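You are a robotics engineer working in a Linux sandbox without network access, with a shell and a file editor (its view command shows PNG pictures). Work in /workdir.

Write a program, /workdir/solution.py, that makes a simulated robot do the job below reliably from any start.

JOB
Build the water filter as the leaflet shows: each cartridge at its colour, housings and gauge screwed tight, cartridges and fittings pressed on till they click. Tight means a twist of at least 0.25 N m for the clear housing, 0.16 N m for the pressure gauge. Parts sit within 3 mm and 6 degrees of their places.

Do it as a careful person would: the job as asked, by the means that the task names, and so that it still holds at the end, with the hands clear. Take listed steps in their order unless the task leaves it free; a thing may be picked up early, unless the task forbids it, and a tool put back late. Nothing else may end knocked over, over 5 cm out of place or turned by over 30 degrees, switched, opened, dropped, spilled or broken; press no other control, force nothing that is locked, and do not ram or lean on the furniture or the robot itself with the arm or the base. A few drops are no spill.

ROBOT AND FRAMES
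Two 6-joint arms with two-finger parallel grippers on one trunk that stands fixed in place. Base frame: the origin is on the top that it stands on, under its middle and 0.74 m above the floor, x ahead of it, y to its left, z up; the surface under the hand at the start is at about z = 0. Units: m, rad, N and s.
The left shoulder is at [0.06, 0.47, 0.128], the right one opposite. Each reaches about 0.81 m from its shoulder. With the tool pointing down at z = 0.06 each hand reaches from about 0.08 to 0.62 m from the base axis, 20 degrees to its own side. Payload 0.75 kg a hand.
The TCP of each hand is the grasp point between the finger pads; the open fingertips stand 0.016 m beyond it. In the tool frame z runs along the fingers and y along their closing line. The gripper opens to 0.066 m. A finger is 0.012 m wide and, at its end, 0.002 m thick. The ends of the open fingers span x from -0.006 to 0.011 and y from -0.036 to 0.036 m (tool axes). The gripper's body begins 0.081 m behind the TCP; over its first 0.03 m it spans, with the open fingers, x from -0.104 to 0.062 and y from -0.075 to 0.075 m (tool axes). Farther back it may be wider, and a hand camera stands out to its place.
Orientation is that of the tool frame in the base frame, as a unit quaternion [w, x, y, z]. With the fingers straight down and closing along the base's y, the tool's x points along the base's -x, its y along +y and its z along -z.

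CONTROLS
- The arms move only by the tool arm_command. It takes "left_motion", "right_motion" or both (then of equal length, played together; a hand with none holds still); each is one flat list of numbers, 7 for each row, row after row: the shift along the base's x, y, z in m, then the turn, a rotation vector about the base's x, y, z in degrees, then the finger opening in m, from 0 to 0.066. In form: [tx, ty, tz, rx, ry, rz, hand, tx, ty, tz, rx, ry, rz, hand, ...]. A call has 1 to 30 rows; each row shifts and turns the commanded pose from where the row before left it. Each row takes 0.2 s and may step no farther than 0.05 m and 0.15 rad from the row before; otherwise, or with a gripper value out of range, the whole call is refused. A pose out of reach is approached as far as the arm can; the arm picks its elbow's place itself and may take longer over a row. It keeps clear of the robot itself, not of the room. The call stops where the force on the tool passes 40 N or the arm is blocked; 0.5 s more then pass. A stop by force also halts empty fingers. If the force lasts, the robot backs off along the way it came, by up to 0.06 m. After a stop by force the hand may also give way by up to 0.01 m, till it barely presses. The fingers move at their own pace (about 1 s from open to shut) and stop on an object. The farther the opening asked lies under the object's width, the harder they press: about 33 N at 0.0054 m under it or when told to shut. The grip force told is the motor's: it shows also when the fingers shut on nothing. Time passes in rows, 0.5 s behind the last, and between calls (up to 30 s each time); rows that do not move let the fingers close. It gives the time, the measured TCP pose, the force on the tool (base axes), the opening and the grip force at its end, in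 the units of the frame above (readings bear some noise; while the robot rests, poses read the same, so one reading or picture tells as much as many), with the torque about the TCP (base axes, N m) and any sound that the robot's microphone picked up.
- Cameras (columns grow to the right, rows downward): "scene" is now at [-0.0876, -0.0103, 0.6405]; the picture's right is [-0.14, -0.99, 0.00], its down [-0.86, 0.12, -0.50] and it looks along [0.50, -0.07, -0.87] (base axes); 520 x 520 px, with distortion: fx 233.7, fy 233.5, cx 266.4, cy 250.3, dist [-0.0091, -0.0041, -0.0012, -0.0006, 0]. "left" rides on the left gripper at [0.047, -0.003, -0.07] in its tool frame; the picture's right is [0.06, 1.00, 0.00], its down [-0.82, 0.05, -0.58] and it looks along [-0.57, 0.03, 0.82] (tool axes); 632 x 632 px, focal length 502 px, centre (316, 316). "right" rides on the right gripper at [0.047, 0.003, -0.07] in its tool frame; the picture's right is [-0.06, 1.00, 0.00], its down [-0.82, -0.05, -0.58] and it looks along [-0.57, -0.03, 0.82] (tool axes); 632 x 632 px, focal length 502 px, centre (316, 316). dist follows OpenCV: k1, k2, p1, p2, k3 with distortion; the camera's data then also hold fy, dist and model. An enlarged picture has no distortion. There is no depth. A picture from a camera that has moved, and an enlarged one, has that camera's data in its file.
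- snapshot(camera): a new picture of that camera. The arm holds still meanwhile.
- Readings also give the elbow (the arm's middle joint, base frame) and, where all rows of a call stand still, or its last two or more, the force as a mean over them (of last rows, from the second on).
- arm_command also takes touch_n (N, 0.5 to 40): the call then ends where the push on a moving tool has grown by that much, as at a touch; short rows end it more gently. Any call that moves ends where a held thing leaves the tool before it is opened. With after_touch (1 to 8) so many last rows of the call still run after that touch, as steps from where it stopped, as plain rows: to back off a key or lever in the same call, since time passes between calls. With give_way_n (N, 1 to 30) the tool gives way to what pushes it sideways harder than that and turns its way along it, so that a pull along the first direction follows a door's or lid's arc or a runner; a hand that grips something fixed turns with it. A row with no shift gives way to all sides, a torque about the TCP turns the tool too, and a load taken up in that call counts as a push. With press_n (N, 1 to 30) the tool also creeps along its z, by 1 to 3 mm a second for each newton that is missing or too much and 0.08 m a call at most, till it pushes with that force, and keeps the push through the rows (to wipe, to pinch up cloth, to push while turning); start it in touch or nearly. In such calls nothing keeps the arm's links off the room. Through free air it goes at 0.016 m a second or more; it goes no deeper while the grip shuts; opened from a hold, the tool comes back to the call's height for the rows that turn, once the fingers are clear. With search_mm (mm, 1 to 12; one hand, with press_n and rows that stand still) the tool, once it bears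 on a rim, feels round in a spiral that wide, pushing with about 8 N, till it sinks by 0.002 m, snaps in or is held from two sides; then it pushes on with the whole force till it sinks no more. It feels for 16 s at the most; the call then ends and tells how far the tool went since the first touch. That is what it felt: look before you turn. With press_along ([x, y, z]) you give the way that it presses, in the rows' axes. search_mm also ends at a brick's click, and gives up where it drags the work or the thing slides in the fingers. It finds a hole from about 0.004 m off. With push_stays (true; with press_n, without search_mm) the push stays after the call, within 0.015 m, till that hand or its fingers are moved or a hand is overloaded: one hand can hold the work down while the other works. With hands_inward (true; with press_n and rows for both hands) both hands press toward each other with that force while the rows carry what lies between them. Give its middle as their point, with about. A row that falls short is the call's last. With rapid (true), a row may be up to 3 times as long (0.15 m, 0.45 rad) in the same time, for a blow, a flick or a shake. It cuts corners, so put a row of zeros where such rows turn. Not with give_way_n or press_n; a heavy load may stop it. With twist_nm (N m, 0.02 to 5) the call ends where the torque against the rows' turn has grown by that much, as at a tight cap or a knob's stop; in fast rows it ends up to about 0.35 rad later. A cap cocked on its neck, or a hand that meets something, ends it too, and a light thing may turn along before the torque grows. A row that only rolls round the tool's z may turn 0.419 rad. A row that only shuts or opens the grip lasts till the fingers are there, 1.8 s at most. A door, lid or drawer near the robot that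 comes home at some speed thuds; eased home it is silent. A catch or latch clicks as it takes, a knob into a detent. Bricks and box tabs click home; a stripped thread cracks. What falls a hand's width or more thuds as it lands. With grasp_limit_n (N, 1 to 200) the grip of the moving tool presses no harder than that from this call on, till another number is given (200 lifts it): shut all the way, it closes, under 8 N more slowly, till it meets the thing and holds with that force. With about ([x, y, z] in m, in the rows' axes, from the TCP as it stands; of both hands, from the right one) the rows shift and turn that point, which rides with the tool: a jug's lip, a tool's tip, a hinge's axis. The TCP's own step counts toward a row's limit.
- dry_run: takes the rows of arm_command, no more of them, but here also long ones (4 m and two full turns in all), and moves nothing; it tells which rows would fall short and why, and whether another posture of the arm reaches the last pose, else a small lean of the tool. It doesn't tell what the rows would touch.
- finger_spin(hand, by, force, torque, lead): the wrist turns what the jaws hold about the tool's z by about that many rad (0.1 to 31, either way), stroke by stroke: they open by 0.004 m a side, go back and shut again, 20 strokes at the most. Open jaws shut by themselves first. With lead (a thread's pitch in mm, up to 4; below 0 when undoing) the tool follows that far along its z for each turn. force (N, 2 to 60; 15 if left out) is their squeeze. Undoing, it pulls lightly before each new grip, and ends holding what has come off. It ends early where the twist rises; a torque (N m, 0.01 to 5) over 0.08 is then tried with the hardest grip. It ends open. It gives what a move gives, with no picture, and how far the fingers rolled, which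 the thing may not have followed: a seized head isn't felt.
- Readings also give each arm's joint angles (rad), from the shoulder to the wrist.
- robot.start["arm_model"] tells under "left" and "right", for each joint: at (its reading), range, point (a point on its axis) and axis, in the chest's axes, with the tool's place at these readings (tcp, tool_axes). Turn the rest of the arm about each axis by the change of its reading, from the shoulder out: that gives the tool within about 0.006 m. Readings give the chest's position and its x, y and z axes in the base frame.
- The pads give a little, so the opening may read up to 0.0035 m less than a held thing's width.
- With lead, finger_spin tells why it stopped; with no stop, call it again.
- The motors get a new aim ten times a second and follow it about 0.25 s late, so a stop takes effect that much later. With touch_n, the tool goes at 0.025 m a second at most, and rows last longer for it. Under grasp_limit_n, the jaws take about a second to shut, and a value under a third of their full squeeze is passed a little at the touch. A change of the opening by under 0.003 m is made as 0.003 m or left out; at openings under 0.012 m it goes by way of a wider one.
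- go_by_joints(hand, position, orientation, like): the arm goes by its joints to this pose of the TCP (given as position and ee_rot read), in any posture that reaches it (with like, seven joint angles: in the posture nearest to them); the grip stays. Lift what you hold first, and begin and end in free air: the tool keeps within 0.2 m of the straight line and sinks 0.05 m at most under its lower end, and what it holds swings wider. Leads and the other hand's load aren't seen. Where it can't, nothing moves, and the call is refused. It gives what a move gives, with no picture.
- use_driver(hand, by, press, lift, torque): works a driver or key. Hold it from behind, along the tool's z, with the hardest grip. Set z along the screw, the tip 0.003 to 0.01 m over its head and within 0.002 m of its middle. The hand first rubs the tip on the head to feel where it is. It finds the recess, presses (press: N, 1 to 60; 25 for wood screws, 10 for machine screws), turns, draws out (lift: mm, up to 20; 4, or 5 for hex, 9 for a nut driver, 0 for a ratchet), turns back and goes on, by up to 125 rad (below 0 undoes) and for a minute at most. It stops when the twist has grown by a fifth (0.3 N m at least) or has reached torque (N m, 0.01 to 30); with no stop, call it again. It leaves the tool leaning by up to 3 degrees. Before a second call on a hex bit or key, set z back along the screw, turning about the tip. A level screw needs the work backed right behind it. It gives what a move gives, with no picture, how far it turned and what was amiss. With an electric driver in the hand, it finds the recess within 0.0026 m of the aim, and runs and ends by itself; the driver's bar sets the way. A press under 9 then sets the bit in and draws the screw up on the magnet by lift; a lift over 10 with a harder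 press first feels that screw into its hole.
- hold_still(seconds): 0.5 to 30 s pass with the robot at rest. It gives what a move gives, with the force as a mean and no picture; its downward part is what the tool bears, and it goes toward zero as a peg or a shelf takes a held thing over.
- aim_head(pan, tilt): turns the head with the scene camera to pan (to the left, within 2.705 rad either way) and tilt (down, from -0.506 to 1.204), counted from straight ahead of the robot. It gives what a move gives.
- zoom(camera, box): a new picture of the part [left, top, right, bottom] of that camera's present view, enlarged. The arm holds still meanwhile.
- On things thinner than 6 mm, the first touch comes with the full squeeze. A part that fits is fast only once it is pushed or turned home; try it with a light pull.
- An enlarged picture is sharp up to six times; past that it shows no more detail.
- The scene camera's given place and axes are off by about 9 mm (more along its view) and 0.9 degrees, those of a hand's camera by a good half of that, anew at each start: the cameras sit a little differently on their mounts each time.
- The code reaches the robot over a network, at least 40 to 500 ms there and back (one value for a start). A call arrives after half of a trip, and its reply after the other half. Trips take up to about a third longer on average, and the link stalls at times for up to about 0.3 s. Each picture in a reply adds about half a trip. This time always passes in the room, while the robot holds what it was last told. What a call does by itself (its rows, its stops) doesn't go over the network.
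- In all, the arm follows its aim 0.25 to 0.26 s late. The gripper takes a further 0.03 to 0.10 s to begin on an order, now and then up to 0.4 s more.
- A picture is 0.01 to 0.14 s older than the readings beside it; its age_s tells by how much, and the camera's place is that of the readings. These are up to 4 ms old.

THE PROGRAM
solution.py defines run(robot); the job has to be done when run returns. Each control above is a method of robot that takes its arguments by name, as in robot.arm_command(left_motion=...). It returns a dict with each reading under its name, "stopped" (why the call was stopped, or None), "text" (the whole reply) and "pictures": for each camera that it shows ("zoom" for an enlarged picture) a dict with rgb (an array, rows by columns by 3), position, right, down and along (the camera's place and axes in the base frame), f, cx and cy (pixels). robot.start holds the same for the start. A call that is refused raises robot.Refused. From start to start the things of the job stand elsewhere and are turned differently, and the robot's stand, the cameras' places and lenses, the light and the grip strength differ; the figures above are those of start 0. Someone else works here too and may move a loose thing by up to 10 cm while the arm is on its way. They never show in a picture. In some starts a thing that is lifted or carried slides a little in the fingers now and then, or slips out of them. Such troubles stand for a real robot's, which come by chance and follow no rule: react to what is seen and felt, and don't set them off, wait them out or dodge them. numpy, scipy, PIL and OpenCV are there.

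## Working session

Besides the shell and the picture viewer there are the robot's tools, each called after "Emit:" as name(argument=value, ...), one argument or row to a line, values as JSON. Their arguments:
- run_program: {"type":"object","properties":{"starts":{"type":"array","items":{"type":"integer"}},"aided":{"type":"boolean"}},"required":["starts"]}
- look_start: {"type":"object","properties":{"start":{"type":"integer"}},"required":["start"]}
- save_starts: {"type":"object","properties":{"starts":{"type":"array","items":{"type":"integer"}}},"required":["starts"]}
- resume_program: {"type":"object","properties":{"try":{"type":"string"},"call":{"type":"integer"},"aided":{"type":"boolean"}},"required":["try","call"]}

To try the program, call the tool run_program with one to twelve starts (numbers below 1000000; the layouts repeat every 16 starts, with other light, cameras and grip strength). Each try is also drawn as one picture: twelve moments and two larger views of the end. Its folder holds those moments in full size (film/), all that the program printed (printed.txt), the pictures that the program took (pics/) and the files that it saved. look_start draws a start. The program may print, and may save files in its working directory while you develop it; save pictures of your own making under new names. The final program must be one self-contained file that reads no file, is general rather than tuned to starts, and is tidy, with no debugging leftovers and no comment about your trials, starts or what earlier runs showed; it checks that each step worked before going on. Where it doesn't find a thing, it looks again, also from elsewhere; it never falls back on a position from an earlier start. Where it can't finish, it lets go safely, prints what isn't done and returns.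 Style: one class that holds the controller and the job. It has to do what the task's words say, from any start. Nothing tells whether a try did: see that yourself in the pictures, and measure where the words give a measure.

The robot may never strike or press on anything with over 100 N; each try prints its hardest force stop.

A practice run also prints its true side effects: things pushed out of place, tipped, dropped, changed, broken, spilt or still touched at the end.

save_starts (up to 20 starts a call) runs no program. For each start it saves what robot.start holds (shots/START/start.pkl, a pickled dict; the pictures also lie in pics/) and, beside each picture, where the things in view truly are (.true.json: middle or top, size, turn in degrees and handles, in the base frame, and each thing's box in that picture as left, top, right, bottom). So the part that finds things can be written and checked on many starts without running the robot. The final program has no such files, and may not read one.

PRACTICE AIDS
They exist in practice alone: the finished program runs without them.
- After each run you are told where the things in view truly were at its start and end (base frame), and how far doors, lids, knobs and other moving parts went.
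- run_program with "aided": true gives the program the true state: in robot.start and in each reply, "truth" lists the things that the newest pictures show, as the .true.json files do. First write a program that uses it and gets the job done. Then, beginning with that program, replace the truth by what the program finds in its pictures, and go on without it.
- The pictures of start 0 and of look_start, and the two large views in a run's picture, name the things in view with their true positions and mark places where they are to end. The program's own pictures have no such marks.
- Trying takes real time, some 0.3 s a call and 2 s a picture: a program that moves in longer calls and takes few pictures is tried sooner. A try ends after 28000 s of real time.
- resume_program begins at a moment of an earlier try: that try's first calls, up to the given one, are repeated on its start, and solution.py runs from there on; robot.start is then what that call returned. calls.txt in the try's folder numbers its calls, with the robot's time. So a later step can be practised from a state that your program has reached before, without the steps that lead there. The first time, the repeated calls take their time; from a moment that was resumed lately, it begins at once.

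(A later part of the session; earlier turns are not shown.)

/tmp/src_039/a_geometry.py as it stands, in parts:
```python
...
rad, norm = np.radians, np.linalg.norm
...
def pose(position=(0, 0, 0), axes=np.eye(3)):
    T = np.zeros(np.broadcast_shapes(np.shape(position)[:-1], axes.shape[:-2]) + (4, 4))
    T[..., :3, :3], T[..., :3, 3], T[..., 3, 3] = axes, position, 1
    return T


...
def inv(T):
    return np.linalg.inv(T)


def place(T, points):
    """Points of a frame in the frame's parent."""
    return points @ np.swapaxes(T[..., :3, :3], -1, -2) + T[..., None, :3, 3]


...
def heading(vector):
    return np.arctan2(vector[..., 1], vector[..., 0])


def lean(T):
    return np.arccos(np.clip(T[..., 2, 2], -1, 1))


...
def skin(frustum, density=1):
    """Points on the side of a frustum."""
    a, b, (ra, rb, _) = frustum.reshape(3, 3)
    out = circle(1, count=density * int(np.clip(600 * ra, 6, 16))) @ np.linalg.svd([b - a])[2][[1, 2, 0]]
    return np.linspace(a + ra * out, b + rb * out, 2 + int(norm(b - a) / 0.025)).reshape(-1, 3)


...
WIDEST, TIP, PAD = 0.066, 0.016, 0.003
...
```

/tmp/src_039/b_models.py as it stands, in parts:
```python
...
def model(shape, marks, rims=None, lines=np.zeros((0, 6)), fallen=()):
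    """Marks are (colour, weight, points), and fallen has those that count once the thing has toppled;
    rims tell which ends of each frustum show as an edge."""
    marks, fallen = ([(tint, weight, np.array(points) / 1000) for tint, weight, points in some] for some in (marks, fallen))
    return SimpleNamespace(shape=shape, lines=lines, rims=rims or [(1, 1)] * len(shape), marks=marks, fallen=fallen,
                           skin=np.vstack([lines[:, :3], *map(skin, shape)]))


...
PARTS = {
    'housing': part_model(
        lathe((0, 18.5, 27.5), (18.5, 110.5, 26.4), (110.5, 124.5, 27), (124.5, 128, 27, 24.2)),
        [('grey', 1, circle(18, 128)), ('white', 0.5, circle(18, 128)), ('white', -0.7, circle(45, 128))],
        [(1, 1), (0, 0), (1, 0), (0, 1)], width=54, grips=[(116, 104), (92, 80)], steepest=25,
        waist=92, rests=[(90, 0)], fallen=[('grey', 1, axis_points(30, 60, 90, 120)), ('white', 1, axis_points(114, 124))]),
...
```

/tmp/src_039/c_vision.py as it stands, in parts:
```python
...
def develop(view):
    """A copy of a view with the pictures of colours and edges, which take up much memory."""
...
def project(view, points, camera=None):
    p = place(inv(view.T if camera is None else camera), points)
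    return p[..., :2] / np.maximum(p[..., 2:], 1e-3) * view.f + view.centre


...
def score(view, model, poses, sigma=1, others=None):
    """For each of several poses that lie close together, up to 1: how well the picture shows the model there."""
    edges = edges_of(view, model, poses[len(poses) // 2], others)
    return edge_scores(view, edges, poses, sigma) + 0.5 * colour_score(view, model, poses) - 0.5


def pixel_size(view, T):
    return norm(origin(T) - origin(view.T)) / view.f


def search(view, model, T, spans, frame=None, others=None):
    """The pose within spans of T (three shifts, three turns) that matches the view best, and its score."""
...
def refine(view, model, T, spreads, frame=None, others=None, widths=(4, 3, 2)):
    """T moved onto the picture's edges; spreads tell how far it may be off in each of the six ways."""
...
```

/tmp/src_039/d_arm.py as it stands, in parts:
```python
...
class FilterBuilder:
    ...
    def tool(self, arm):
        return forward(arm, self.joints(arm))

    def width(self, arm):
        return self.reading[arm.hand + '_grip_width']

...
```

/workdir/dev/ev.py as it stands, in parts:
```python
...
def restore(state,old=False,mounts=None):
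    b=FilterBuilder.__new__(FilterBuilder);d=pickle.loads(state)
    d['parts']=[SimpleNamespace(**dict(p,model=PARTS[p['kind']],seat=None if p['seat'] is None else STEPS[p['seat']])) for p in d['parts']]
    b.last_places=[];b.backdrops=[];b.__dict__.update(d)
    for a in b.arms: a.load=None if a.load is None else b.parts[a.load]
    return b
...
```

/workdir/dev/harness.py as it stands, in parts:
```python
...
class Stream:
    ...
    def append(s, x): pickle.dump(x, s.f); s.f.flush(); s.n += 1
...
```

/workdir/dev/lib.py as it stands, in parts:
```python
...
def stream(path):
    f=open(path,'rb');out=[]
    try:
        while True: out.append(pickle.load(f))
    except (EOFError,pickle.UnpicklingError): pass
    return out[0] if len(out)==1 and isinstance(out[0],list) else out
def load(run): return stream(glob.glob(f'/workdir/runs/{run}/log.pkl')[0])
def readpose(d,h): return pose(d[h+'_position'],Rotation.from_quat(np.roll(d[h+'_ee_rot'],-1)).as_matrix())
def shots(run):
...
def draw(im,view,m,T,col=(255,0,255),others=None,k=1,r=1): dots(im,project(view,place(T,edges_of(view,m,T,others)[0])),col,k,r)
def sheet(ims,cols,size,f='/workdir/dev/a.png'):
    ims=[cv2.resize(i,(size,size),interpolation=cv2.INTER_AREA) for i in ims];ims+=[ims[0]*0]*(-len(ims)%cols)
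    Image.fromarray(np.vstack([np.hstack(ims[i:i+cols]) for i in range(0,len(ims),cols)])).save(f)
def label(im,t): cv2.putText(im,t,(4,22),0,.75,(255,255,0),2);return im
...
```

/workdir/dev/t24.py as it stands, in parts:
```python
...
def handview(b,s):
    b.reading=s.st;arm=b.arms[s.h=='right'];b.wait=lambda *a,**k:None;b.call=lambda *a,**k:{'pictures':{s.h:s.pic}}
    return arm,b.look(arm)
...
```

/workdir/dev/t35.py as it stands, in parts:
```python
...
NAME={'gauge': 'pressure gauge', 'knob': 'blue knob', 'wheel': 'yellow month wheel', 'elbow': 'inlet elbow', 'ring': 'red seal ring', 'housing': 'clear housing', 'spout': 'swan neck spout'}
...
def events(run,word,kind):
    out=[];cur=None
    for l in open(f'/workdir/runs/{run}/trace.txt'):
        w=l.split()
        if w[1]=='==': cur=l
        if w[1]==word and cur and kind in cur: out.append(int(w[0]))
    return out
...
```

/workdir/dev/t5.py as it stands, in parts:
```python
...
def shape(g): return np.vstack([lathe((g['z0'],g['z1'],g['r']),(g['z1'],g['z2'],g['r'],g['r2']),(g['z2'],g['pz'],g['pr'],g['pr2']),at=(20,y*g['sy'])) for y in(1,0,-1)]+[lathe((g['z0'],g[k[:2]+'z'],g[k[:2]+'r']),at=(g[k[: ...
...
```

View /workdir/dev/a.png

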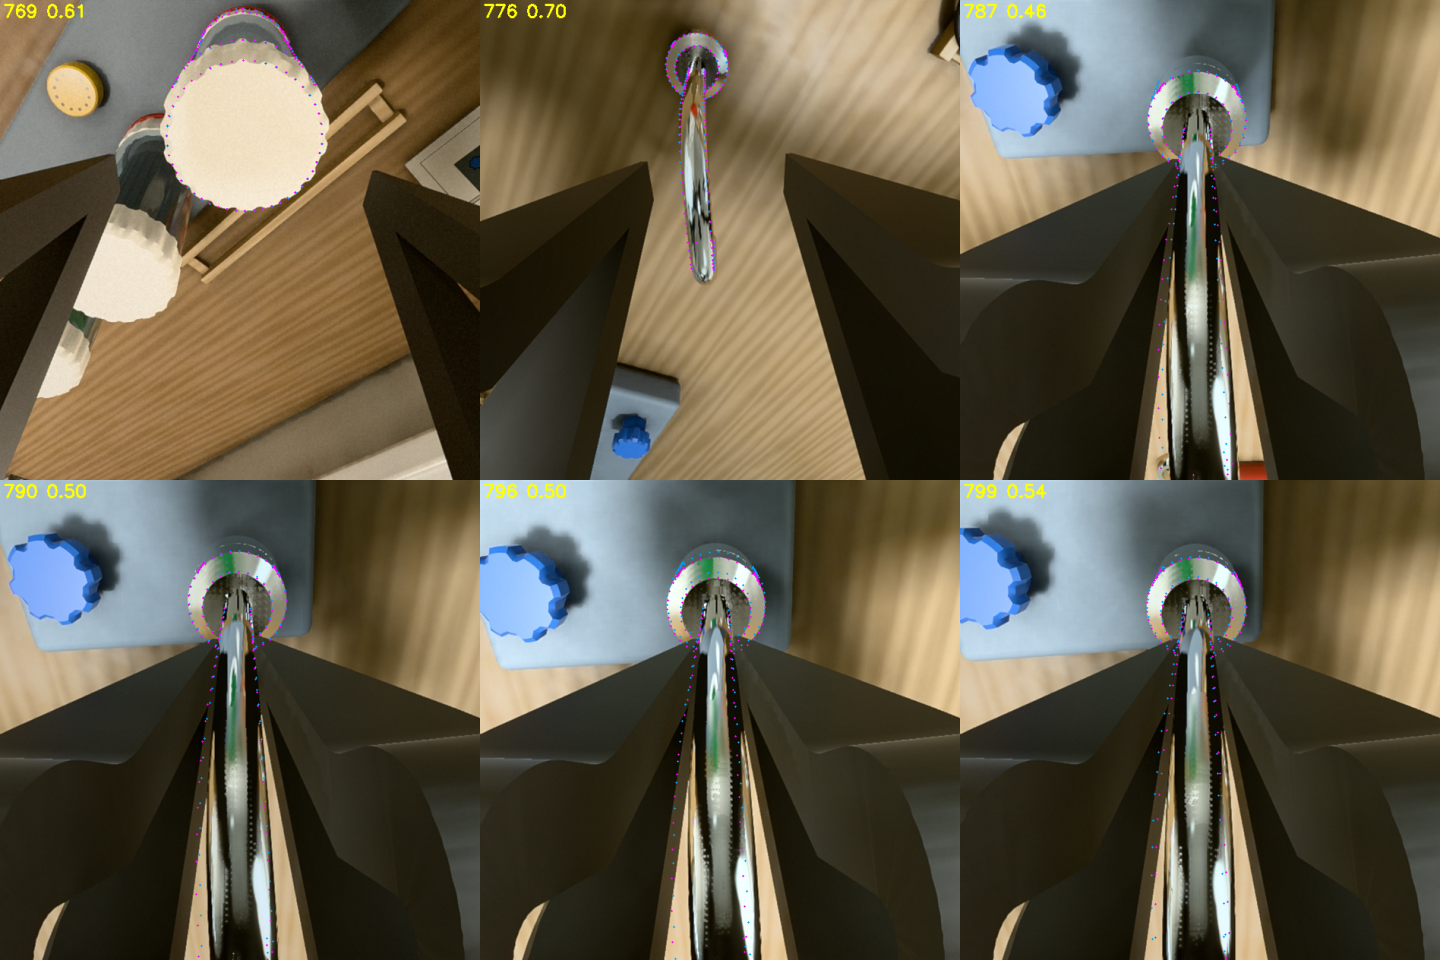

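```bash
cd /workdir/dev; ls ../runs | cut -d_ -f1 | uniq -c | tail -12; cat > t66.py <<'E'
from ev import *
out=[]
def truth_of(b,s,part):
    B=pose([min((.265,.315,.365),key=lambda x:abs(x-b.B0[0,3])),min((0,-.05),key=lambda y:abs(y-b.B0[1,3])),0]);F=b.B0@inv(B)
    off=np.array([{'elbow':.0075,'spout':.0255}.get(part.kind,0),0,part.model.skin[:,2].max()/2]);c=place(part.T,off)[0]
    L=[t for t in s.truth or [] if t['name']==NAME.get(part.kind,part.kind)]
    if not L: return None
    t=min(L,key=lambda t:norm(c-place(F,np.array(t['centre']))[0]));return place(F,np.array(t['centre']))[0],t.get('tilt',0),t['yaw'],off
runs=[d.split('/')[-1] for d in sorted(glob.glob('/workdir/runs/03[5-9]_start*'))]
for run in runs[int(sys.argv[1])::2]:
    S={s.i:s for s in shots(run)};last=None;k=0
    for name,i,pi,state in stream(f'/workdir/runs/{run}/events.pkl'):
        if name=='locate': k=0
        if name!='check_hold' or i not in S: continue
        try: b=restore(state)
        except Exception as e: print(run,e);break
        s=S[i];arm=b.arms[s.h=='right'];part=arm.load;arm,v=handview(b,s);tool=b.tool(arm);part.T=tool@arm.hold
        t=truth_of(b,s,part)
        if t is None: continue
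        pl=SimpleNamespace(**vars(v.plain));pl.rgb=cv2.imencode('.png',pl.rgb)[1]
        out.append(SimpleNamespace(run=run,i=i,k=k,kind=part.kind,tool=tool,hold=arm.hold,c=t[0],tilt=t[1],yaw=t[2],off=t[3],view=pl,w=b.width(arm)));k+=1
pickle.dump(out,open(f'/tmp/holds{sys.argv[1]}.pkl','wb'));print(len(out))
E
(python t66.py 0 & python t66.py 1; wait); cat > t67.py <<'E'
from lib import *
H=sorted(sum((pickle.load(open(f'/tmp/holds{i}.pkl','rb')) for i in (0,1)),[]),key=lambda h:(h.run,h.i))
if __name__=='__main__':
  for kind in PARTS:
    E=[]
    for h in H:
        if h.kind!=kind or h.k: continue
        T=h.tool@h.hold;e=1e3*h.tool[:3,:3].T@(h.c-place(T,h.off)[0]);E.append([*e,h.tilt-np.degrees(lean(T))])
        if norm(e)>3 or abs(E[-1][3])>3: print('   ',h.run,h.i,kind,e.round(1),h.tilt,round(np.degrees(lean(T))))
    E=np.array(E);print(kind,len(E),np.median(E,0).round(1),(1.5*np.median(abs(E-np.median(E,0)),0)).round(1))
E
python t67.py
```

```text
      4 028
      4 029
      1 030
      3 031
      6 032
      6 033
      1 034
     12 035
      2 036
     12 037
      8 038
      6 039Traceback (most recent call last):
  File "/workdir/dev/t66.py", line 11, in <module>
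    S={s.i:s for s in shots(run)};last=None;k=0
                      ~~~~~^^^^^
  File "/workdir/dev/lib.py", line 18, in shots
    for i,(name,kw,r) in enumerate(load(run)):
                                   ~~~~^^^^^
  File "/workdir/dev/lib.py", line 14, in load
    def load(run): return stream(glob.glob(f'/workdir/runs/{run}/log.pkl')[0])
                                 ~~~~~~~~~~~~~~~~~~~~~~~~~~~~~~~~~~~~~~~~~^^^
IndexError: list index out of range
Traceback (most recent call last):
  File "/workdir/dev/t66.py", line 11, in <module>
    S={s.i:s for s in shots(run)};last=None;k=0
                      ~~~~~^^^^^
  File "/workdir/dev/lib.py", line 18, in shots
    for i,(name,kw,r) in enumerate(load(run)):
                                   ~~~~^^^^^
  File "/workdir/dev/lib.py", line 14, in load
    def load(run): return stream(glob.glob(f'/workdir/runs/{run}/log.pkl')[0])
                                 ~~~~~~~~~~~~~~~~~~~~~~~~~~~~~~~~~~~~~~~~~^^^
IndexError: list index out of range
Traceback (most recent call last):
  File "/workdir/dev/t67.py", line 2, in <module>
    H=sorted(sum((pickle.load(open(f'/tmp/holds{i}.pkl','rb')) for i in (0,1)),[]),key=lambda h:(h.run,h.i))
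             ~~~^^^^^^^^^^^^^^^^^^^^^^^^^^^^^^^^^^^^^^^^^^^^^^^^^^^^^^^^^^^^^^^^^^
  File "/workdir/dev/t67.py", line 2, in <genexpr>
    H=sorted(sum((pickle.load(open(f'/tmp/holds{i}.pkl','rb')) for i in (0,1)),[]),key=lambda h:(h.run,h.i))
                              ~~~~^^^^^^^^^^^^^^^^^^^^^^^^^^^
FileNotFoundError: [Errno 2] No such file or directory: '/tmp/holds0.pkl'
```

```bash
cd /workdir/dev; sed -i "s#runs=\[d.split('/')\[-1\] for d in sorted(glob.glob('/workdir/runs/03\[5-9\]_start\*'))\]#runs=[d.split('/')[-2] for d in sorted(glob.glob('/workdir/runs/0[3-9]*_start*/events.pkl')) if d.split('/')[-2]>'033']#" t66.py; (python t66.py 0 & python t66.py 1; wait); python t67.py
```

```text
142
173
    037_start115 839 housing [-3.6  0.  -2.2] 7 3
    037_start115 947 housing [-14.    0.5 -13.9] 52 1
    039_start128 719 housing [-2.7 -1.5  0.8] 2 2
    039_start142 567 housing [-2.9 -1.4  1.5] 0 0
housing 32 [-0.3  0.1  0.8 -0.1] [0.7 0.5 1.  0.3]
green cartridge 13 [ 0.2 -0.2  0.  -0.2] [0.6 0.3 0.4 0.1]
black cartridge 8 [-0.1 -0.1 -0.  -0. ] [0.5 0.2 0.3 0.6]
    039_start142 379 ring [-3.8 -0.3  0.3] 0 0
ring 27 [ 0.3 -0.3  0.2  0.4] [0.9 0.5 0.5 0.6]
knob 10 [ 0.4  0.3  0.5 -0.1] [0.6 0.3 1.  0.4]
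wheel 10 [ 0.2  0.1  0.9 -0.2] [1.  0.5 0.7 0.3]
    037_start113 114 gauge [0.2 0.2 3.8] 0 0
gauge 11 [-0.1 -0.1  0.7 -0.2] [0.4 0.4 0.4 0.2]
    039_start134 457 white cartridge [ 0.4 -1.1  2.8] 0 0
white cartridge 12 [-0.1 -0.3  1.4 -0.2] [0.4 0.6 0.5 0.1]
    037_start122 248 elbow [-0.4 -0.4  4.1] 6 1
elbow 14 [0.1 0.1 1.  0.2] [0.8 0.3 0.6 0.5]
    037_start115 1295 spout [4.7 1.4 0.7] 1 1
    037_start122 788 spout [-2.6 -4.5  4.3] 2 1
    038_start139 103 spout [-0.1 -0.9  4.4] 1 0
    039_start142 872 spout [-0.1 -0.1  6.1] 2 1
spout 16 [-0.3  0.6  0.6  0.3] [0.4 1.1 0.9 0.6]
```

```bash
cd /workdir/dev; cat > t68.py <<'E'
from t67 import *
def fit2(view, model, T, ranges, spreads, frame, extra, widths):
    best = None, -np.inf
    for spans in ranges:
        found, _ = search(view, model, T, spans, frame)
        found = refine(view, model, found, spreads, frame, widths=widths)
        quality = score(view, model, found[None], max(0.0002 / pixel_size(view, T), 1))[0]
        if quality > best[1] + 0.04 + extra*max(0.6-quality,0): best = found, quality
        if quality > 0.65: break
    return best
def hold(var,view,kind,tool,hold):
    m=PARTS[kind];T, spin = tool @ hold, int(kind == 'elbow')
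    ahead = np.cross(tool[:3, 1], T[:3, 2])
    frame = pose(place(tool, np.array([PAD, 0, 0.01]))[0], np.c_[ahead, np.cross(T[:3, 2], ahead), T[:3, 2]])
    ring = kind == 'ring'
    if var==0:
        ranges = [[0.002, 0.002, 0.002, 0, 0, 0], [0.004, 0.002, 0.004 if ring else 0.01, 0, 0.1, 0.1 * spin],
                  [0.003, 0.002, 0.004, 0, 0.1 if spin else 0.4, 0.6 * spin],[0.006, 0, 0.3 * m.height, 0, 0.15, 0]]
        return fit2(view,m,T,ranges,[0.002, 0.001, 0.003, 0.03 if ring else 0.005, 0.03, 0.05 * spin],frame,0,(8,5,3,2))
    ranges = [[0.0015, 0.001, 0.002, 0, 0, 0], [0.0015, 0.001, 0.008, 0, 0, 0], [0.004 if ring else 0.0015, 0.001, 0.004 if ring else 0.008, 0, 0.1, 0.1 * spin],
                  [0.002, 0.001, 0.004, 0, 0.1 if spin else 0.4, 0.6 * spin],[0.004, 0, 0.3 * m.height, 0, 0.15, 0]]
    return fit2(view,m,T,ranges,[0.001, 0.0007, 0.002, 0.03 if ring else 0.005, 0.015, 0.05 * spin],frame,0.5,(8,5,3,2) if var==1 else (5,3,2))
if __name__=='__main__':
  for var in map(int,sys.argv[1:]):
    R={};o=[]
    for h in H:
        v=SimpleNamespace(**vars(h.view));v.rgb=cv2.imdecode(v.rgb,1);v=develop(v)
        if h.k==0: cur=h.hold
        T,q=hold(var,v,h.kind,h.tool,cur);cur=inv(h.tool)@T
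        e=1e3*h.tool[:3,:3].T@(place(T,h.off)[0]-h.c);l=np.degrees(lean(T));R.setdefault(h.kind,[]).append([*e,l-h.tilt,q])
        if h.run=='039_start134' and h.kind=='white cartridge' and h.k>1: R[h.kind].pop();continue
        if norm(e[:2])>2.5 or abs(e[2])>3.5 or abs(l-h.tilt)>2.5: o.append(f'{h.run[:3]}_{h.run[-3:]}:{h.i} {h.kind[:5]} {e.round().astype(int)} {l:.0f}/{h.tilt} q{q:.2f}')
    print(var,len(o),*o,sep='; ')
    for k,E in R.items(): E=np.array(E);print('  ',k[:7],len(E),np.sqrt((E[:,:4].clip(-5,5)**2).mean(0)).round(2),np.quantile(E[:,4],[0,.1,.5]).round(2))
E
(python t68.py 0 1 > o1.txt & python t68.py 2 > o2.txt; wait); cat o1.txt o2.txt
```

```text
0; 50; 037_113:422 white [ 4 -1 -3] 5/1 q0.34; 037_113:425 white [ 4 -1 -3] 5/2 q0.35; 037_113:795 spout [ 0 -3  0] 1/0 q0.36; 037_115:244 elbow [2 2 0] 1/0 q0.50; 037_115:247 elbow [ 2  2 -1] 1/1 q0.58; 037_115:597 housi [ 0  0 -6] 3/0 q0.48; 037_115:602 housi [-2  1 -6] 1/1 q0.51; 037_115:614 housi [-2  0 -7] 0/0 q0.47; 037_115:617 housi [-2  0 -6] 0/0 q0.49; 037_115:622 housi [-2  3 -7] 8/1 q0.48; 037_115:636 housi [-1  1 -6] 8/0 q0.44; 037_115:639 housi [-3  2 -6] 10/0 q0.46; 037_115:839 housi [7 1 0] 2/7 q0.40; 037_115:847 housi [-13   0  -1] 4/13 q0.33; 037_115:947 housi [ 9 -1  8] 24/52 q0.29; 037_115:950 housi [ 7 -3  7] 16/44 q0.22; 037_115:953 housi [ 8 -2  6] 11/40 q0.20; 037_115:962 housi [ 9  1 32] 8/90 q0.29; 037_115:1334 spout [ 4 -1  4] 1/5 q0.55; 037_122:409 white [ 7 -1 -3] 7/4 q0.51; 037_122:788 spout [5 4 5] 9/2 q0.59; 037_122:791 spout [6 5 7] 5/5 q0.57; 037_122:794 spout [7 4 5] 2/9 q0.57; 037_125:286 elbow [-1  0 -1] 4/0 q0.51; 037_125:289 elbow [-1 -1 -1] 4/0 q0.51; 037_125:496 black [-1  2  0] 1/4 q0.75; 037_125:653 housi [-3 -2  2] 1/2 q0.43; 037_125:1208 spout [-3  1  2] 3/1 q0.44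; 038_131:102 spout [ 2  1 -1] 1/1 q0.56; 039_134:411 white [ 6  1 -3] 8/0 q0.34; 039_134:414 white [11  1 -6] 8/7 q0.32; 039_134:457 white [ 6  2 -4] 9/0 q0.33; 039_134:460 white [12 -1 -7] 8/8 q0.34; 039_134:494 white [ 6  1 -4] 8/0 q0.30; 039_134:497 white [12  0 -6] 8/8 q0.32; 039_134:531 white [ 7  1 -4] 9/0 q0.34; 039_134:534 white [12  0 -7] 9/9 q0.27; 039_141:266 elbow [ 3 -3 -1] 4/4 q0.55; 039_142:257 elbow [-3  2 -1] 1/1 q0.54; 039_142:264 elbow [-2  2 -1] 3/4 q0.53; 039_142:428 white [ 7  1 -4] 6/3 q0.48; 039_143:402 white [ 5  0 -3] 5/1 q0.38; 039_143:405 white [ 5  0 -3] 4/0 q0.41; 039_143:787 spout [ 4 -1 -1] 5/1 q0.46; 039_143:790 spout [ 4 -1 -3] 0/5 q0.50; 039_143:796 spout [ 3  0 -2] 2/5 q0.50; 039_143:813 spout [ 0  3 -1] 1/1 q0.59; 039_143:816 spout [ 3 -3 -2] 3/7 q0.47; 039_143:821 spout [ 3 -3 -2] 1/5 q0.46; 039_143:832 spout [ 3 -4 -2] 2/8 q0.48
   elbow 33 [1.38 1.2  0.77 1.04] [0.29 0.39 0.53]
   gauge 22 [0.82 0.36 0.56 1.16] [0.65 0.69 0.82]
   knob 23 [1.09 0.72 1.72 0.71] [0.53 0.7  0.8 ]
   wheel 20 [0.87 0.56 0.53 0.5 ] [0.6  0.75 0.84]
   ring 27 [0.55 0.48 0.53 0.71] [0.68 0.82 0.93]
   white c 34 [3.18 0.7  2.59 2.3 ] [0.21 0.32 0.46]
   black c 20 [1.07 0.67 0.37 0.74] [0.61 0.68 0.75]
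   green c 23 [0.53 0.39 0.5  0.51] [0.6  0.63 0.77]
   housing 62 [1.86 0.83 2.25 2.  ] [0.2  0.4  0.52]
   spout 46 [2.1  1.83 1.76 2.08] [0.36 0.41 0.47]
1; 37; 037_113:790 spout [ 0 -3  0] 0/0 q0.41; 037_113:795 spout [-1 -3  0] 1/0 q0.36; 037_115:244 elbow [1 2 0] 1/0 q0.49; 037_115:597 housi [-1  1 -5] 0/0 q0.51; 037_115:602 housi [-2  1 -7] 1/1 q0.55; 037_115:614 housi [-2  0 -7] 0/0 q0.46; 037_115:617 housi [-2  0 -6] 1/0 q0.50; 037_115:622 housi [-3  1 -7] 0/1 q0.33; 037_115:636 housi [ 0  0 -5] 3/0 q0.48; 037_115:639 housi [-1  0 -7] 5/0 q0.40; 037_115:839 housi [ 3  0 -1] 6/7 q0.44; 037_115:844 housi [-1  0 -1] 3/7 q0.37; 037_115:847 housi [-9 -1 -1] 7/13 q-0.02; 037_115:947 housi [ 9 -1  9] 24/52 q0.27; 037_115:950 housi [10  0  9] 16/44 q0.25; 037_115:953 housi [12  1  8] 11/40 q0.16; 037_115:962 housi [-8  2 49] 16/90 q0.24; 037_122:788 spout [3 4 0] 5/2 q0.58; 037_122:791 spout [ 3  5 -5] 3/5 q0.53; 037_122:794 spout [ 2  4 -1] 7/9 q0.53; 037_125:120 gauge [-2  0  1] 2/5 q0.86; 037_125:286 elbow [-1  0 -1] 4/0 q0.51; 037_125:289 elbow [-1 -1 -1] 4/0 q0.51; 037_125:496 black [0 2 0] 1/4 q0.74; 037_125:1208 spout [-2  1  5] 1/1 q0.35; 037_125:1211 spout [-2  1  6] 6/7 q0.39; 037_125:1216 spout [-2  1  6] 6/6 q0.39; 038_131:102 spout [ 3  1 -1] 1/1 q0.56; 039_141:229 wheel [-2  0  1] 1/4 q0.75; 039_141:232 wheel [-2  0  2] 3/6 q0.70; 039_141:266 elbow [ 3 -3 -1] 4/4 q0.55; 039_142:257 elbow [-3  2 -1] 1/1 q0.54; 039_142:264 elbow [-2  2 -1] 4/4 q0.55; 039_143:813 spout [-2  3  1] 3/1 q0.52; 039_143:816 spout [ 1 -3 -1] 6/7 q0.47; 039_143:821 spout [ 1 -3 -1] 4/5 q0.45; 039_143:832 spout [ 2 -4 -2] 4/8 q0.47
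   elbow 33 [1.37 1.18 0.76 1.01] [0.29 0.39 0.53]
   gauge 22 [0.8  0.35 0.6  1.03] [0.65 0.69 0.81]
   knob 23 [1.04 0.68 1.7  0.54] [0.48 0.7  0.78]
   wheel 20 [0.96 0.56 0.67 1.15] [0.61 0.7  0.84]
   ring 27 [0.56 0.49 0.52 0.61] [0.67 0.82 0.92]
   white c 34 [0.68 0.42 0.81 0.39] [0.17 0.21 0.46]
   black c 20 [0.99 0.68 0.52 0.78] [0.61 0.68 0.75]
   green c 23 [0.53 0.39 0.5  0.52] [0.6  0.63 0.76]
   housing 62 [1.75 0.59 2.25 1.76] [-0.02  0.34  0.53]
   spout 46 [1.29 1.82 1.58 1.15] [0.35 0.39 0.47]
2; 38; 037_113:790 spout [ 0 -3  0] 0/0 q0.41; 037_113:795 spout [-1 -3  0] 1/0 q0.37; 037_115:244 elbow [1 2 0] 1/0 q0.50; 037_115:594 housi [-2  0 -6] 0/0 q0.55; 037_115:597 housi [-1  1 -6] 1/0 q0.52; 037_115:602 housi [-2  1 -7] 1/1 q0.55; 037_115:614 housi [-2  0 -7] 0/0 q0.47; 037_115:617 housi [-2  0 -6] 1/0 q0.49; 037_115:622 housi [-3  1 -7] 1/1 q0.41; 037_115:636 housi [-1  0 -5] 3/0 q0.48; 037_115:639 housi [-1 -1 -7] 5/0 q0.39; 037_115:839 housi [3 0 0] 5/7 q0.51; 037_115:847 housi [ 3  0 -1] 10/13 q0.40; 037_115:947 housi [ 9 -1  9] 24/52 q0.32; 037_115:950 housi [10  0  8] 16/44 q0.26; 037_115:953 housi [12  1  8] 11/40 q0.10; 037_115:962 housi [-5  1 46] 16/90 q0.23; 037_122:788 spout [3 4 0] 5/2 q0.58; 037_122:791 spout [3 5 0] 2/5 q0.47; 037_122:794 spout [5 4 7] 2/9 q0.54; 037_125:120 gauge [-2  0  1] 0/5 q0.73; 037_125:286 elbow [-1  0 -1] 4/0 q0.51; 037_125:289 elbow [-1 -1 -1] 4/0 q0.51; 037_125:496 black [-1  2  0] 1/4 q0.78; 037_125:1211 spout [-3  1  1] 8/7 q0.41; 037_125:1216 spout [-2  1  1] 8/6 q0.40; 038_131:102 spout [ 3  1 -1] 1/1 q0.56; 038_139:112 spout [-3  1  4] 1/1 q0.54; 039_128:855 spout [ 2 -1 -1] 1/1 q0.47; 039_141:229 wheel [-2  0  1] 1/4 q0.76; 039_141:232 wheel [-2  0  1] 3/6 q0.74; 039_141:266 elbow [ 3 -3 -1] 4/4 q0.55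; 039_142:257 elbow [-3  2 -1] 1/1 q0.54; 039_142:264 elbow [-2  2 -1] 4/4 q0.55; 039_142:379 ring [ 1  0 -3] 3/0 q0.68; 039_143:813 spout [-2  3  1] 3/1 q0.53; 039_143:816 spout [ 0 -3 -1] 6/7 q0.47; 039_143:832 spout [ 1 -4 -1] 5/8 q0.50
   elbow 33 [1.37 1.16 0.76 1.01] [0.28 0.39 0.53]
   gauge 22 [0.82 0.34 0.67 1.29] [0.65 0.69 0.81]
   knob 23 [1.02 0.67 1.65 0.53] [0.48 0.7  0.8 ]
   wheel 20 [0.96 0.56 0.66 1.05] [0.61 0.73 0.84]
   ring 27 [0.6  0.55 0.83 0.84] [0.67 0.76 0.92]
   white c 34 [0.68 0.42 0.8  0.39] [0.17 0.21 0.47]
   black c 20 [1.   0.67 0.53 0.78] [0.61 0.68 0.77]
   green c 23 [0.53 0.39 0.5  0.51] [0.6  0.63 0.77]
   housing 62 [1.71 0.56 2.34 1.65] [0.1  0.36 0.53]
   spout 46 [1.55 1.81 1.22 1.37] [0.37 0.4  0.47]
```

```bash
cd /workdir/dev; cat > t69.py <<'E'
from t68 import *
full=PARTS['spout'];foot=SimpleNamespace(**vars(full));foot.shape=full.shape[:3];foot.rims=full.rims[:3];foot.marks=[full.marks[0],full.marks[2]]
foot2=SimpleNamespace(**vars(foot));foot2.rims=[(1,0)]+full.rims[1:3]
cur={}
for h in H:
    if h.kind!='spout': continue
    v=SimpleNamespace(**vars(h.view));v.rgb=cv2.imdecode(v.rgb,1);v=develop(v);o=f'{h.run[:3]}_{h.run[-3:]}:{h.i} k{h.k} t{h.tilt}'
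    a=rad(h.yaw);c=h.c-.0255*np.array([np.cos(a),np.sin(a),0])
    for n,m in enumerate((None,full,foot,foot2)):
        if h.k==0: cur[n]=h.hold
        PARTS['spout']=m
        T,q=hold(1,v,h.kind,h.tool,cur[n]) if m else (h.tool@cur[n],0);cur[n]=inv(h.tool)@T
        e=1e3*h.tool[:3,:3].T@(place(T,h.off*Z)[0]-c);o+=f' | {e.round().astype(int)} L{np.degrees(lean(T)):.0f} {q:.2f}'
    if h.k<2: print(o.replace('[ ','[').replace('  ',' '), 'dyaw%.0f'%((np.degrees(heading(T[:3,0]))-h.yaw+180)%360-180))
E
python t69.py
```

```text
037_113:790 k0 t0 | [0 0 1] L1 0.00 | [0 -1 0] L0 0.41 | [0 -1 0] L0 0.46 | [0 -1 1] L1 0.39 dyaw-3
037_113:795 k1 t0 | [0 0 1] L1 0.00 | [-1 -1 0] L1 0.36 | [-1 -1 1] L1 0.44 | [-1 -1 0] L1 0.42 dyaw-4
037_115:1295 k0 t1 | [-5 1 0] L1 0.00 | [-1 1 0] L1 0.62 | [-1 1 0] L1 0.57 | [-1 1 0] L1 0.51 dyaw6
037_115:1324 k0 t0 | [0 0 0] L0 0.00 | [0 1 0] L0 0.56 | [0 0 0] L0 0.59 | [0 0 0] L0 0.54 dyaw6
037_115:1327 k1 t7 | [0 0 3] L7 0.00 | [0 0 3] L6 0.60 | [0 0 3] L7 0.55 | [0 1 3] L7 0.50 dyaw6
037_122:788 k0 t2 | [2 1 -4] L1 0.00 | [3 0 -2] L5 0.58 | [1 0 -1] L3 0.56 | [0 0 -3] L1 0.47 dyaw-9
037_122:791 k1 t5 | [2 1 -1] L8 0.00 | [3 1 -4] L3 0.53 | [1 1 2] L4 0.50 | [0 1 1] L5 0.43 dyaw-8
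037_125:1208 k0 t1 | [0 0 1] L1 0.00 | [-2 0 5] L1 0.35 | [-1 0 2] L1 0.41 | [-1 0 2] L1 0.36 dyaw-3
037_125:1211 k1 t7 | [0 0 4] L7 0.00 | [-2 0 8] L6 0.39 | [-2 0 6] L6 0.38 | [-2 0 5] L7 0.31 dyaw-3
038_129:107 k0 t1 | [1 0 0] L0 0.00 | [1 0 -1] L1 0.62 | [1 -1 -1] L1 0.57 | [1 -1 -1] L1 0.52 dyaw-1
038_129:112 k1 t0 | [1 1 1] L1 0.00 | [1 0 0] L0 0.57 | [1 0 0] L1 0.57 | [1 0 0] L1 0.56 dyaw-2
038_130:113 k0 t1 | [0 0 -1] L1 0.00 | [1 0 0] L1 0.41 | [1 0 0] L1 0.45 | [0 0 0] L1 0.40 dyaw-1
038_130:120 k1 t0 | [1 0 0] L2 0.00 | [0 -1 0] L1 0.41 | [0 -1 0] L1 0.51 | [0 -1 0] L1 0.52 dyaw-0
038_131:102 k0 t1 | [1 1 -1] L1 0.00 | [3 1 -1] L1 0.56 | [2 1 -1] L1 0.59 | [2 1 -1] L1 0.56 dyaw-1
038_131:107 k1 t0 | [2 1 0] L1 0.00 | [2 1 -1] L0 0.50 | [1 1 0] L1 0.59 | [1 1 0] L0 0.59 dyaw-0
038_132:110 k0 t1 | [0 -1 -1] L1 0.00 | [0 -1 0] L1 0.50 | [1 -1 -1] L1 0.54 | [1 -1 -1] L1 0.48 dyaw-1
038_132:117 k1 t1 | [0 -1 -1] L2 0.00 | [1 -1 0] L2 0.43 | [0 -2 0] L2 0.44 | [0 -2 0] L1 0.43 dyaw-0
038_137:104 k0 t1 | [0 -1 -1] L1 0.00 | [-1 -1 0] L2 0.54 | [2 -1 -1] L1 0.52 | [2 -1 -1] L1 0.52 dyaw-1
038_137:127 k0 t1 | [0 0 0] L1 0.00 | [0 0 0] L1 0.49 | [0 0 0] L1 0.59 | [0 0 0] L1 0.50 dyaw-1
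038_137:133 k1 t0 | [-1 -1 0] L1 0.00 | [-1 -1 0] L1 0.45 | [-1 -1 0] L1 0.59 | [-1 -1 0] L1 0.57 dyaw-1
038_139:103 k0 t1 | [0 0 -4] L0 0.00 | [0 0 -1] L1 0.43 | [0 0 -1] L1 0.49 | [0 0 -1] L1 0.49 dyaw3
038_139:112 k1 t1 | [0 -1 -2] L1 0.00 | [-2 0 1] L1 0.47 | [-2 0 1] L1 0.54 | [-1 0 0] L1 0.56 dyaw2
039_128:855 k0 t1 | [1 1 -1] L0 0.00 | [1 1 -1] L1 0.37 | [1 1 -1] L1 0.38 | [1 1 -1] L1 0.38 dyaw-3
039_128:862 k1 t2 | [1 0 0] L0 0.00 | [0 -1 0] L0 0.39 | [0 -1 0] L0 0.46 | [0 -1 0] L1 0.47 dyaw-0
039_142:872 k0 t2 | [0 0 -6] L1 0.00 | [2 -1 -1] L1 0.46 | [1 -1 -1] L1 0.47 | [1 -1 -2] L2 0.43 dyaw1
039_142:877 k1 t0 | [1 0 -4] L1 0.00 | [0 -1 0] L0 0.46 | [0 -1 0] L1 0.46 | [0 -1 0] L0 0.46 dyaw1
039_143:787 k0 t1 | [1 -1 1] L0 0.00 | [0 0 0] L0 0.39 | [0 0 0] L0 0.48 | [0 0 0] L0 0.41 dyaw-2
039_143:790 k1 t5 | [1 0 -2] L5 0.00 | [0 0 -3] L5 0.52 | [0 0 -3] L5 0.55 | [0 0 -3] L5 0.47 dyaw-2
039_145:785 k0 t0 | [0 -1 0] L0 0.00 | [1 -1 0] L0 0.38 | [1 -1 0] L0 0.41 | [1 -1 0] L0 0.40 dyaw1
039_145:790 k1 t0 | [-1 0 -2] L0 0.00 | [0 0 0] L0 0.44 | [0 0 0] L0 0.48 | [1 0 0] L0 0.49 dyaw1
```

```bash
cd /workdir/dev; cat calls.py; python calls.py 039_start141 276 290 | cut -c1-230; python - <<'E'
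from lib import *
L=load('039_start141')
for i in range(278,290):
    r=L[i][2]
    if 'left_position' in r:
        T=readpose(r,'left');print(i,round(np.degrees(heading(T[:3,1])),1),r['left_wrist_torque'],r['left_grip_width'],[(t['yaw']) for t in r.get('truth') or [] if 'elbow' in t['name']])
E
```

```text
from lib import *
run,a,b=sys.argv[1],int(sys.argv[2]),int(sys.argv[3]);L=load(run)
for i in range(a,min(b+1,len(L))):
    n,kw,r=L[i]
    if isinstance(r,str): print(i,n,r[:200]);continue
    h=next((k[:-7] for k in kw if k.endswith('_motion')),kw.get('hand'))
    if not h: print(i,n);continue
    m=np.reshape(kw.get(h+'_motion',[0]*7),(-1,7));T=readpose(r,h)
    print(i,h[0],len(m),(1e3*m[:,:3].sum(0)).round(1),m[:,3:6].sum(0).round(1),'g%.0f'%(1e3*m[-1,6]),'->',(1e3*origin(T)).round(1),'tilt%.0f'%np.degrees(np.pi-lean(T)),'F',np.round(r[h+'_ft_force']),'w%.1f'%(1e3*r[h+'_grip_width']),{k:v for k,v in kw.items() if not k.endswith('_motion')} or '',(r['stopped'] or '')[:70])
276 l 24 [ 159.1 -384.5 -149.9] [ 13.7 -10.5  99.1] g49 -> [402.7 111.4 102.3] tilt15 F [-4.  5. -0.] w49.1  
277 l 2 [0. 0. 0.] [0. 0. 0.] g49 -> [402.7 111.3 102.3] tilt15 F [-3.  4. -1.] w49.1  
278 snapshot
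279 l 5 [ -0.4   1.2 -42.8] [-2.2  0.3 -0.7] g49 -> [402.7 109.3  63.1] tilt12 F [-0. -1.  1.] w49.1  
280 l 3 [ 0.8  2.7 -1.4] [-1.  -0.5  0.1] g49 -> [402.3 112.5  54.7] tilt12 F [ 3. -3.  1.] w49.1  
281 l 1 [0. 0. 0.] [0 0 0] g0 -> [402.4 113.   53.5] tilt12 F [ 2. -2.  1.] w23.0  
282 l 4 [ -0.1   0.6 -10.2] [0.8 0.5 5.2] g0 -> [402.4 113.3  53.4] tilt12 F [-3.  2.  3.] w22.4  
283 l 12 [0. 0. 0.] [0 0 0] g0 -> [402.4 113.   52.3] tilt11 F [-7.  5. 27.] w22.3 {'press_n': 25, 'press_along': [0, 0, -1]} 
284 l 5 [0. 0. 0.] [0 0 0] g0 -> [402.5 112.8  52.3] tilt12 F [-2.  1.  1.] w22.1 {'press_n': 3, 'press_along': [0, 0, -1]} 
285 l 1 [0. 0. 0.] [0. 0. 0.] g49 -> [398.  112.2  51.5] tilt12 F [-3.  3.  1.] w49.0  
286 l 6 [ 3.5 -0.1 24.3] [-0.8 -1.3  1.4] g49 -> [403.  116.2  59.6] tilt13 F [ 0. -0. -2.] w49.1  
287 l 4 [-1.2 -6.9  7.7] [-1.  -0.8 -1.3] g49 -> [403.1 111.8  65.8] tilt12 F [ 1. -1. -2.] w49.1  
288 l 4 [-0.  -5.6 39.6] [-0.3  0.1  0.3] g49 -> [405.9 104.2 107.2] tilt11 F [ 0. -0. -2.] w49.1  
289 l 2 [0. 0. 0.] [0. 0. 0.] g49 -> [405.9 104.1 107.6] tilt11 F [ 0.  0. -2.] w49.1  
290 snapshot
279 -171.1 [0.05, 0.02, -0.02] 0.0491 [-95.0]
280 -170.9 [0.08, 0.03, 0.02] 0.0491 [-95.0]
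281 -171.0 [0.05, 0.01, 0.05] 0.023 [-95.0]
282 -166.7 [-0.04, -0.17, -0.14] 0.0224 [-95.0]
283 -165.4 [0.12, 0.17, 0.08] 0.0223 [-95.0]
284 -165.4 [-0.16, -0.24, 0.06] 0.0221 [-95.0]
285 -165.8 [0.03, 0.0, -0.02] 0.049 [-95.0]
286 -164.4 [-0.04, -0.05, 0.0] 0.0491 [-95.0]
287 -165.3 [0.05, 0.03, 0.02] 0.0491 [-95.0]
288 -164.9 [-0.07, -0.1, -0.01] 0.0491 [-95.0]
289 -164.9 [-0.06, -0.07, 0.0] 0.0491 [-95.0]
```

```bash
cd /workdir/dev; cat > t70.py <<'E'
from t68 import *
cur={};ims=[]
for h in H:
    if h.kind!='elbow': continue
    v=SimpleNamespace(**vars(h.view));v.rgb=cv2.imdecode(v.rgb,1);v=develop(v);o=f'{h.run[:3]}_{h.run[-3:]}:{h.i} k{h.k} t{h.tilt} w{1e3*h.w:.1f} dir{np.degrees(heading(h.hold[:3,0])):.0f}'
    for n in range(2):
        if h.k==0: cur[n]=h.hold
        T,q=hold(1,v,h.kind,h.tool,cur[n]) if n else (h.tool@cur[n],0);cur[n]=inv(h.tool)@T
        e=1e3*h.tool[:3,:3].T@(place(T,h.off)[0]-h.c);o+=f' | {e.round().astype(int)} L{np.degrees(lean(T)):.0f} dyaw{(np.degrees(heading(T[:3,0]))-h.yaw)%360-180:.1f} {q:.2f}'
    if h.k<2: print(o.replace('[ ','[').replace('  ',' '))
    if h.k==0:
        im=v.rgb.copy();draw(im,v,PARTS['elbow'],h.tool@h.hold,(0,255,255));draw(im,v,PARTS['elbow'],T);c=project(v,place(T,h.off))[0].astype(int).clip(140,490)
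        ims.append(label(im[c[1]-140:c[1]+140,c[0]-140:c[0]+140].copy(),f'{h.run[-3:]}:{h.i}'))
sheet(ims,5,280)
E
python t70.py; cd ..; for r in runs/03[3-9]*; do [ -f $r/trace.txt ] && grep -E "inspect.*dyaw" $r/trace.txt | sed -E 's/.*(dyaw[^ ]*) (yaw[^ ]*).*/\1,\2/' | head -5 | tr '\n' ' ' | sed "s#^#${r:5} #; s#\$#\n#"; done
```

```text
036_t96:693 k0 t1 w23.9 dir179 | [0 0 0] L1 dyaw0.5 0.00 | [0 -2 -1] L1 dyaw1.3 0.64
037_113:257 k0 t1 w23.8 dir180 | [-1 0 -1] L1 dyaw-0.0 0.00 | [1 1 -1] L1 dyaw0.6 0.51
037_113:262 k1 t1 w23.8 dir179 | [-1 -1 -1] L1 dyaw-0.6 0.00 | [1 0 -1] L1 dyaw-0.1 0.55
037_115:238 k0 t1 w23.8 dir180 | [1 0 -1] L1 dyaw1.3 0.00 | [2 2 -1] L1 dyaw1.3 0.52
037_115:244 k1 t0 w23.8 dir180 | [0 1 -1] L1 dyaw1.4 0.00 | [1 2 0] L1 dyaw1.7 0.49
037_115:266 k0 t0 w23.8 dir-0 | [0 0 -1] L0 dyaw0.9 0.00 | [0 0 -1] L0 dyaw2.1 0.29
037_115:286 k0 t0 w23.8 dir-0 | [0 0 -2] L0 dyaw1.2 0.00 | [0 0 -1] L0 dyaw1.2 0.30
037_122:248 k0 t6 w22.3 dir31 | [0 0 -4] L1 dyaw-7.0 0.00 | [1 0 0] L6 dyaw-1.0 0.60
037_122:251 k1 t0 w22.3 dir25 | [-1 0 -5] L5 dyaw-6.3 0.00 | [0 0 -1] L0 dyaw-0.2 0.65
037_125:259 k0 t1 w22.7 dir30 | [-2 0 -1] L0 dyaw-2.3 0.00 | [0 0 0] L0 dyaw-1.7 0.49
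037_125:268 k1 t1 w22.3 dir29 | [-3 1 -2] L0 dyaw-6.1 0.00 | [-1 0 -1] L0 dyaw-1.7 0.53
037_125:286 k0 t0 w23.8 dir-0 | [-1 0 -1] L0 dyaw-0.7 0.00 | [-1 0 -1] L4 dyaw-0.6 0.51
037_125:289 k1 t0 w23.8 dir-0 | [-1 0 -1] L0 dyaw-1.1 0.00 | [-1 -1 -1] L4 dyaw-0.8 0.51
039_128:264 k0 t1 w23.8 dir-180 | [0 0 -1] L1 dyaw0.2 0.00 | [-2 0 0] L1 dyaw-0.2 0.47
039_128:271 k1 t1 w23.8 dir-179 | [0 0 -1] L1 dyaw0.7 0.00 | [-2 0 0] L1 dyaw0.2 0.49
039_134:287 k0 t1 w23.7 dir180 | [1 0 0] L1 dyaw-0.0 0.00 | [0 -2 0] L1 dyaw-0.6 0.31
039_134:297 k1 t1 w23.7 dir-180 | [0 0 0] L1 dyaw-0.1 0.00 | [0 -2 0] L1 dyaw-0.2 0.38
039_141:260 k0 t2 w23.0 dir-165 | [1 0 -1] L2 dyaw0.8 0.00 | [2 0 -1] L2 dyaw1.2 0.46
039_141:266 k1 t4 w22.3 dir-159 | [1 0 0] L1 dyaw6.0 0.00 | [3 -3 -1] L4 dyaw-15.9 0.55
039_142:257 k0 t1 w23.8 dir180 | [-1 0 -1] L0 dyaw1.2 0.00 | [-3 2 -1] L1 dyaw1.1 0.54
039_142:264 k1 t4 w23.8 dir-180 | [-2 0 0] L1 dyaw-0.0 0.00 | [-2 2 -1] L4 dyaw0.5 0.55
039_143:281 k0 t0 w23.9 dir180 | [0 0 -1] L0 dyaw-0.6 0.00 | [-1 1 -1] L1 dyaw-0.8 0.56
039_143:286 k1 t2 w23.9 dir180 | [0 0 0] L0 dyaw-0.6 0.00 | [-1 1 0] L1 dyaw-0.5 0.56
039_145:258 k0 t0 w23.8 dir-180 | [0 0 -2] L0 dyaw-0.2 0.00 | [-1 -1 -1] L0 dyaw0.8 0.51
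039_145:263 k1 t1 w23.8 dir179 | [0 0 -1] L1 dyaw0.6 0.00 | [-1 -1 0] L0 dyaw1.5 0.55
037_start113 dyaw-0.1,yaw-0.3 dyaw-0.4,yaw4.8 
037_start114 dyaw-0.3,yaw-0.4 
037_start115 dyaw5.6,yaw5.4 dyaw-3.7,yaw-3.8 dyaw-1.5,yaw-1.7 
037_start116 dyaw-0.2,yaw-0.0 
037_start121 dyaw0.4,yaw0.2 
037_start122 dyaw0.4,yaw0.1 
037_start125 dyaw-0.3,yaw4.7 dyaw-0.3,yaw-0.3 
038_start129 dyaw-1.2,yaw-0.3 
038_start130 dyaw-0.6,yaw-0.7 dyaw0.3,yaw0.2 
038_start131 dyaw-0.3,yaw-0.4 
038_start132 dyaw-0.1,yaw0.9 
038_start137 dyaw0.9,yaw1.9 
038_start139 dyaw0.0,yaw-1.0 
039_start128 dyaw0.6,yaw1.2 dyaw-0.5,yaw-0.3 
039_start134 dyaw-0.4,yaw0.5 
039_start141 dyaw1.0,yaw-4.4 dyaw0.9,yaw-4.5 dyaw0.5,yaw-4.9 dyaw0.5,yaw-4.8 dyaw0.6,yaw-4.7 
039_start142 dyaw-0.1,yaw0.9 dyaw-0.4,yaw-0.3 dyaw-0.5,yaw-0.4 
039_start143 dyaw-0.4,yaw0.5 
039_start145 dyaw0.4,yaw-0.1 dyaw-0.5,yaw-0.8 
```

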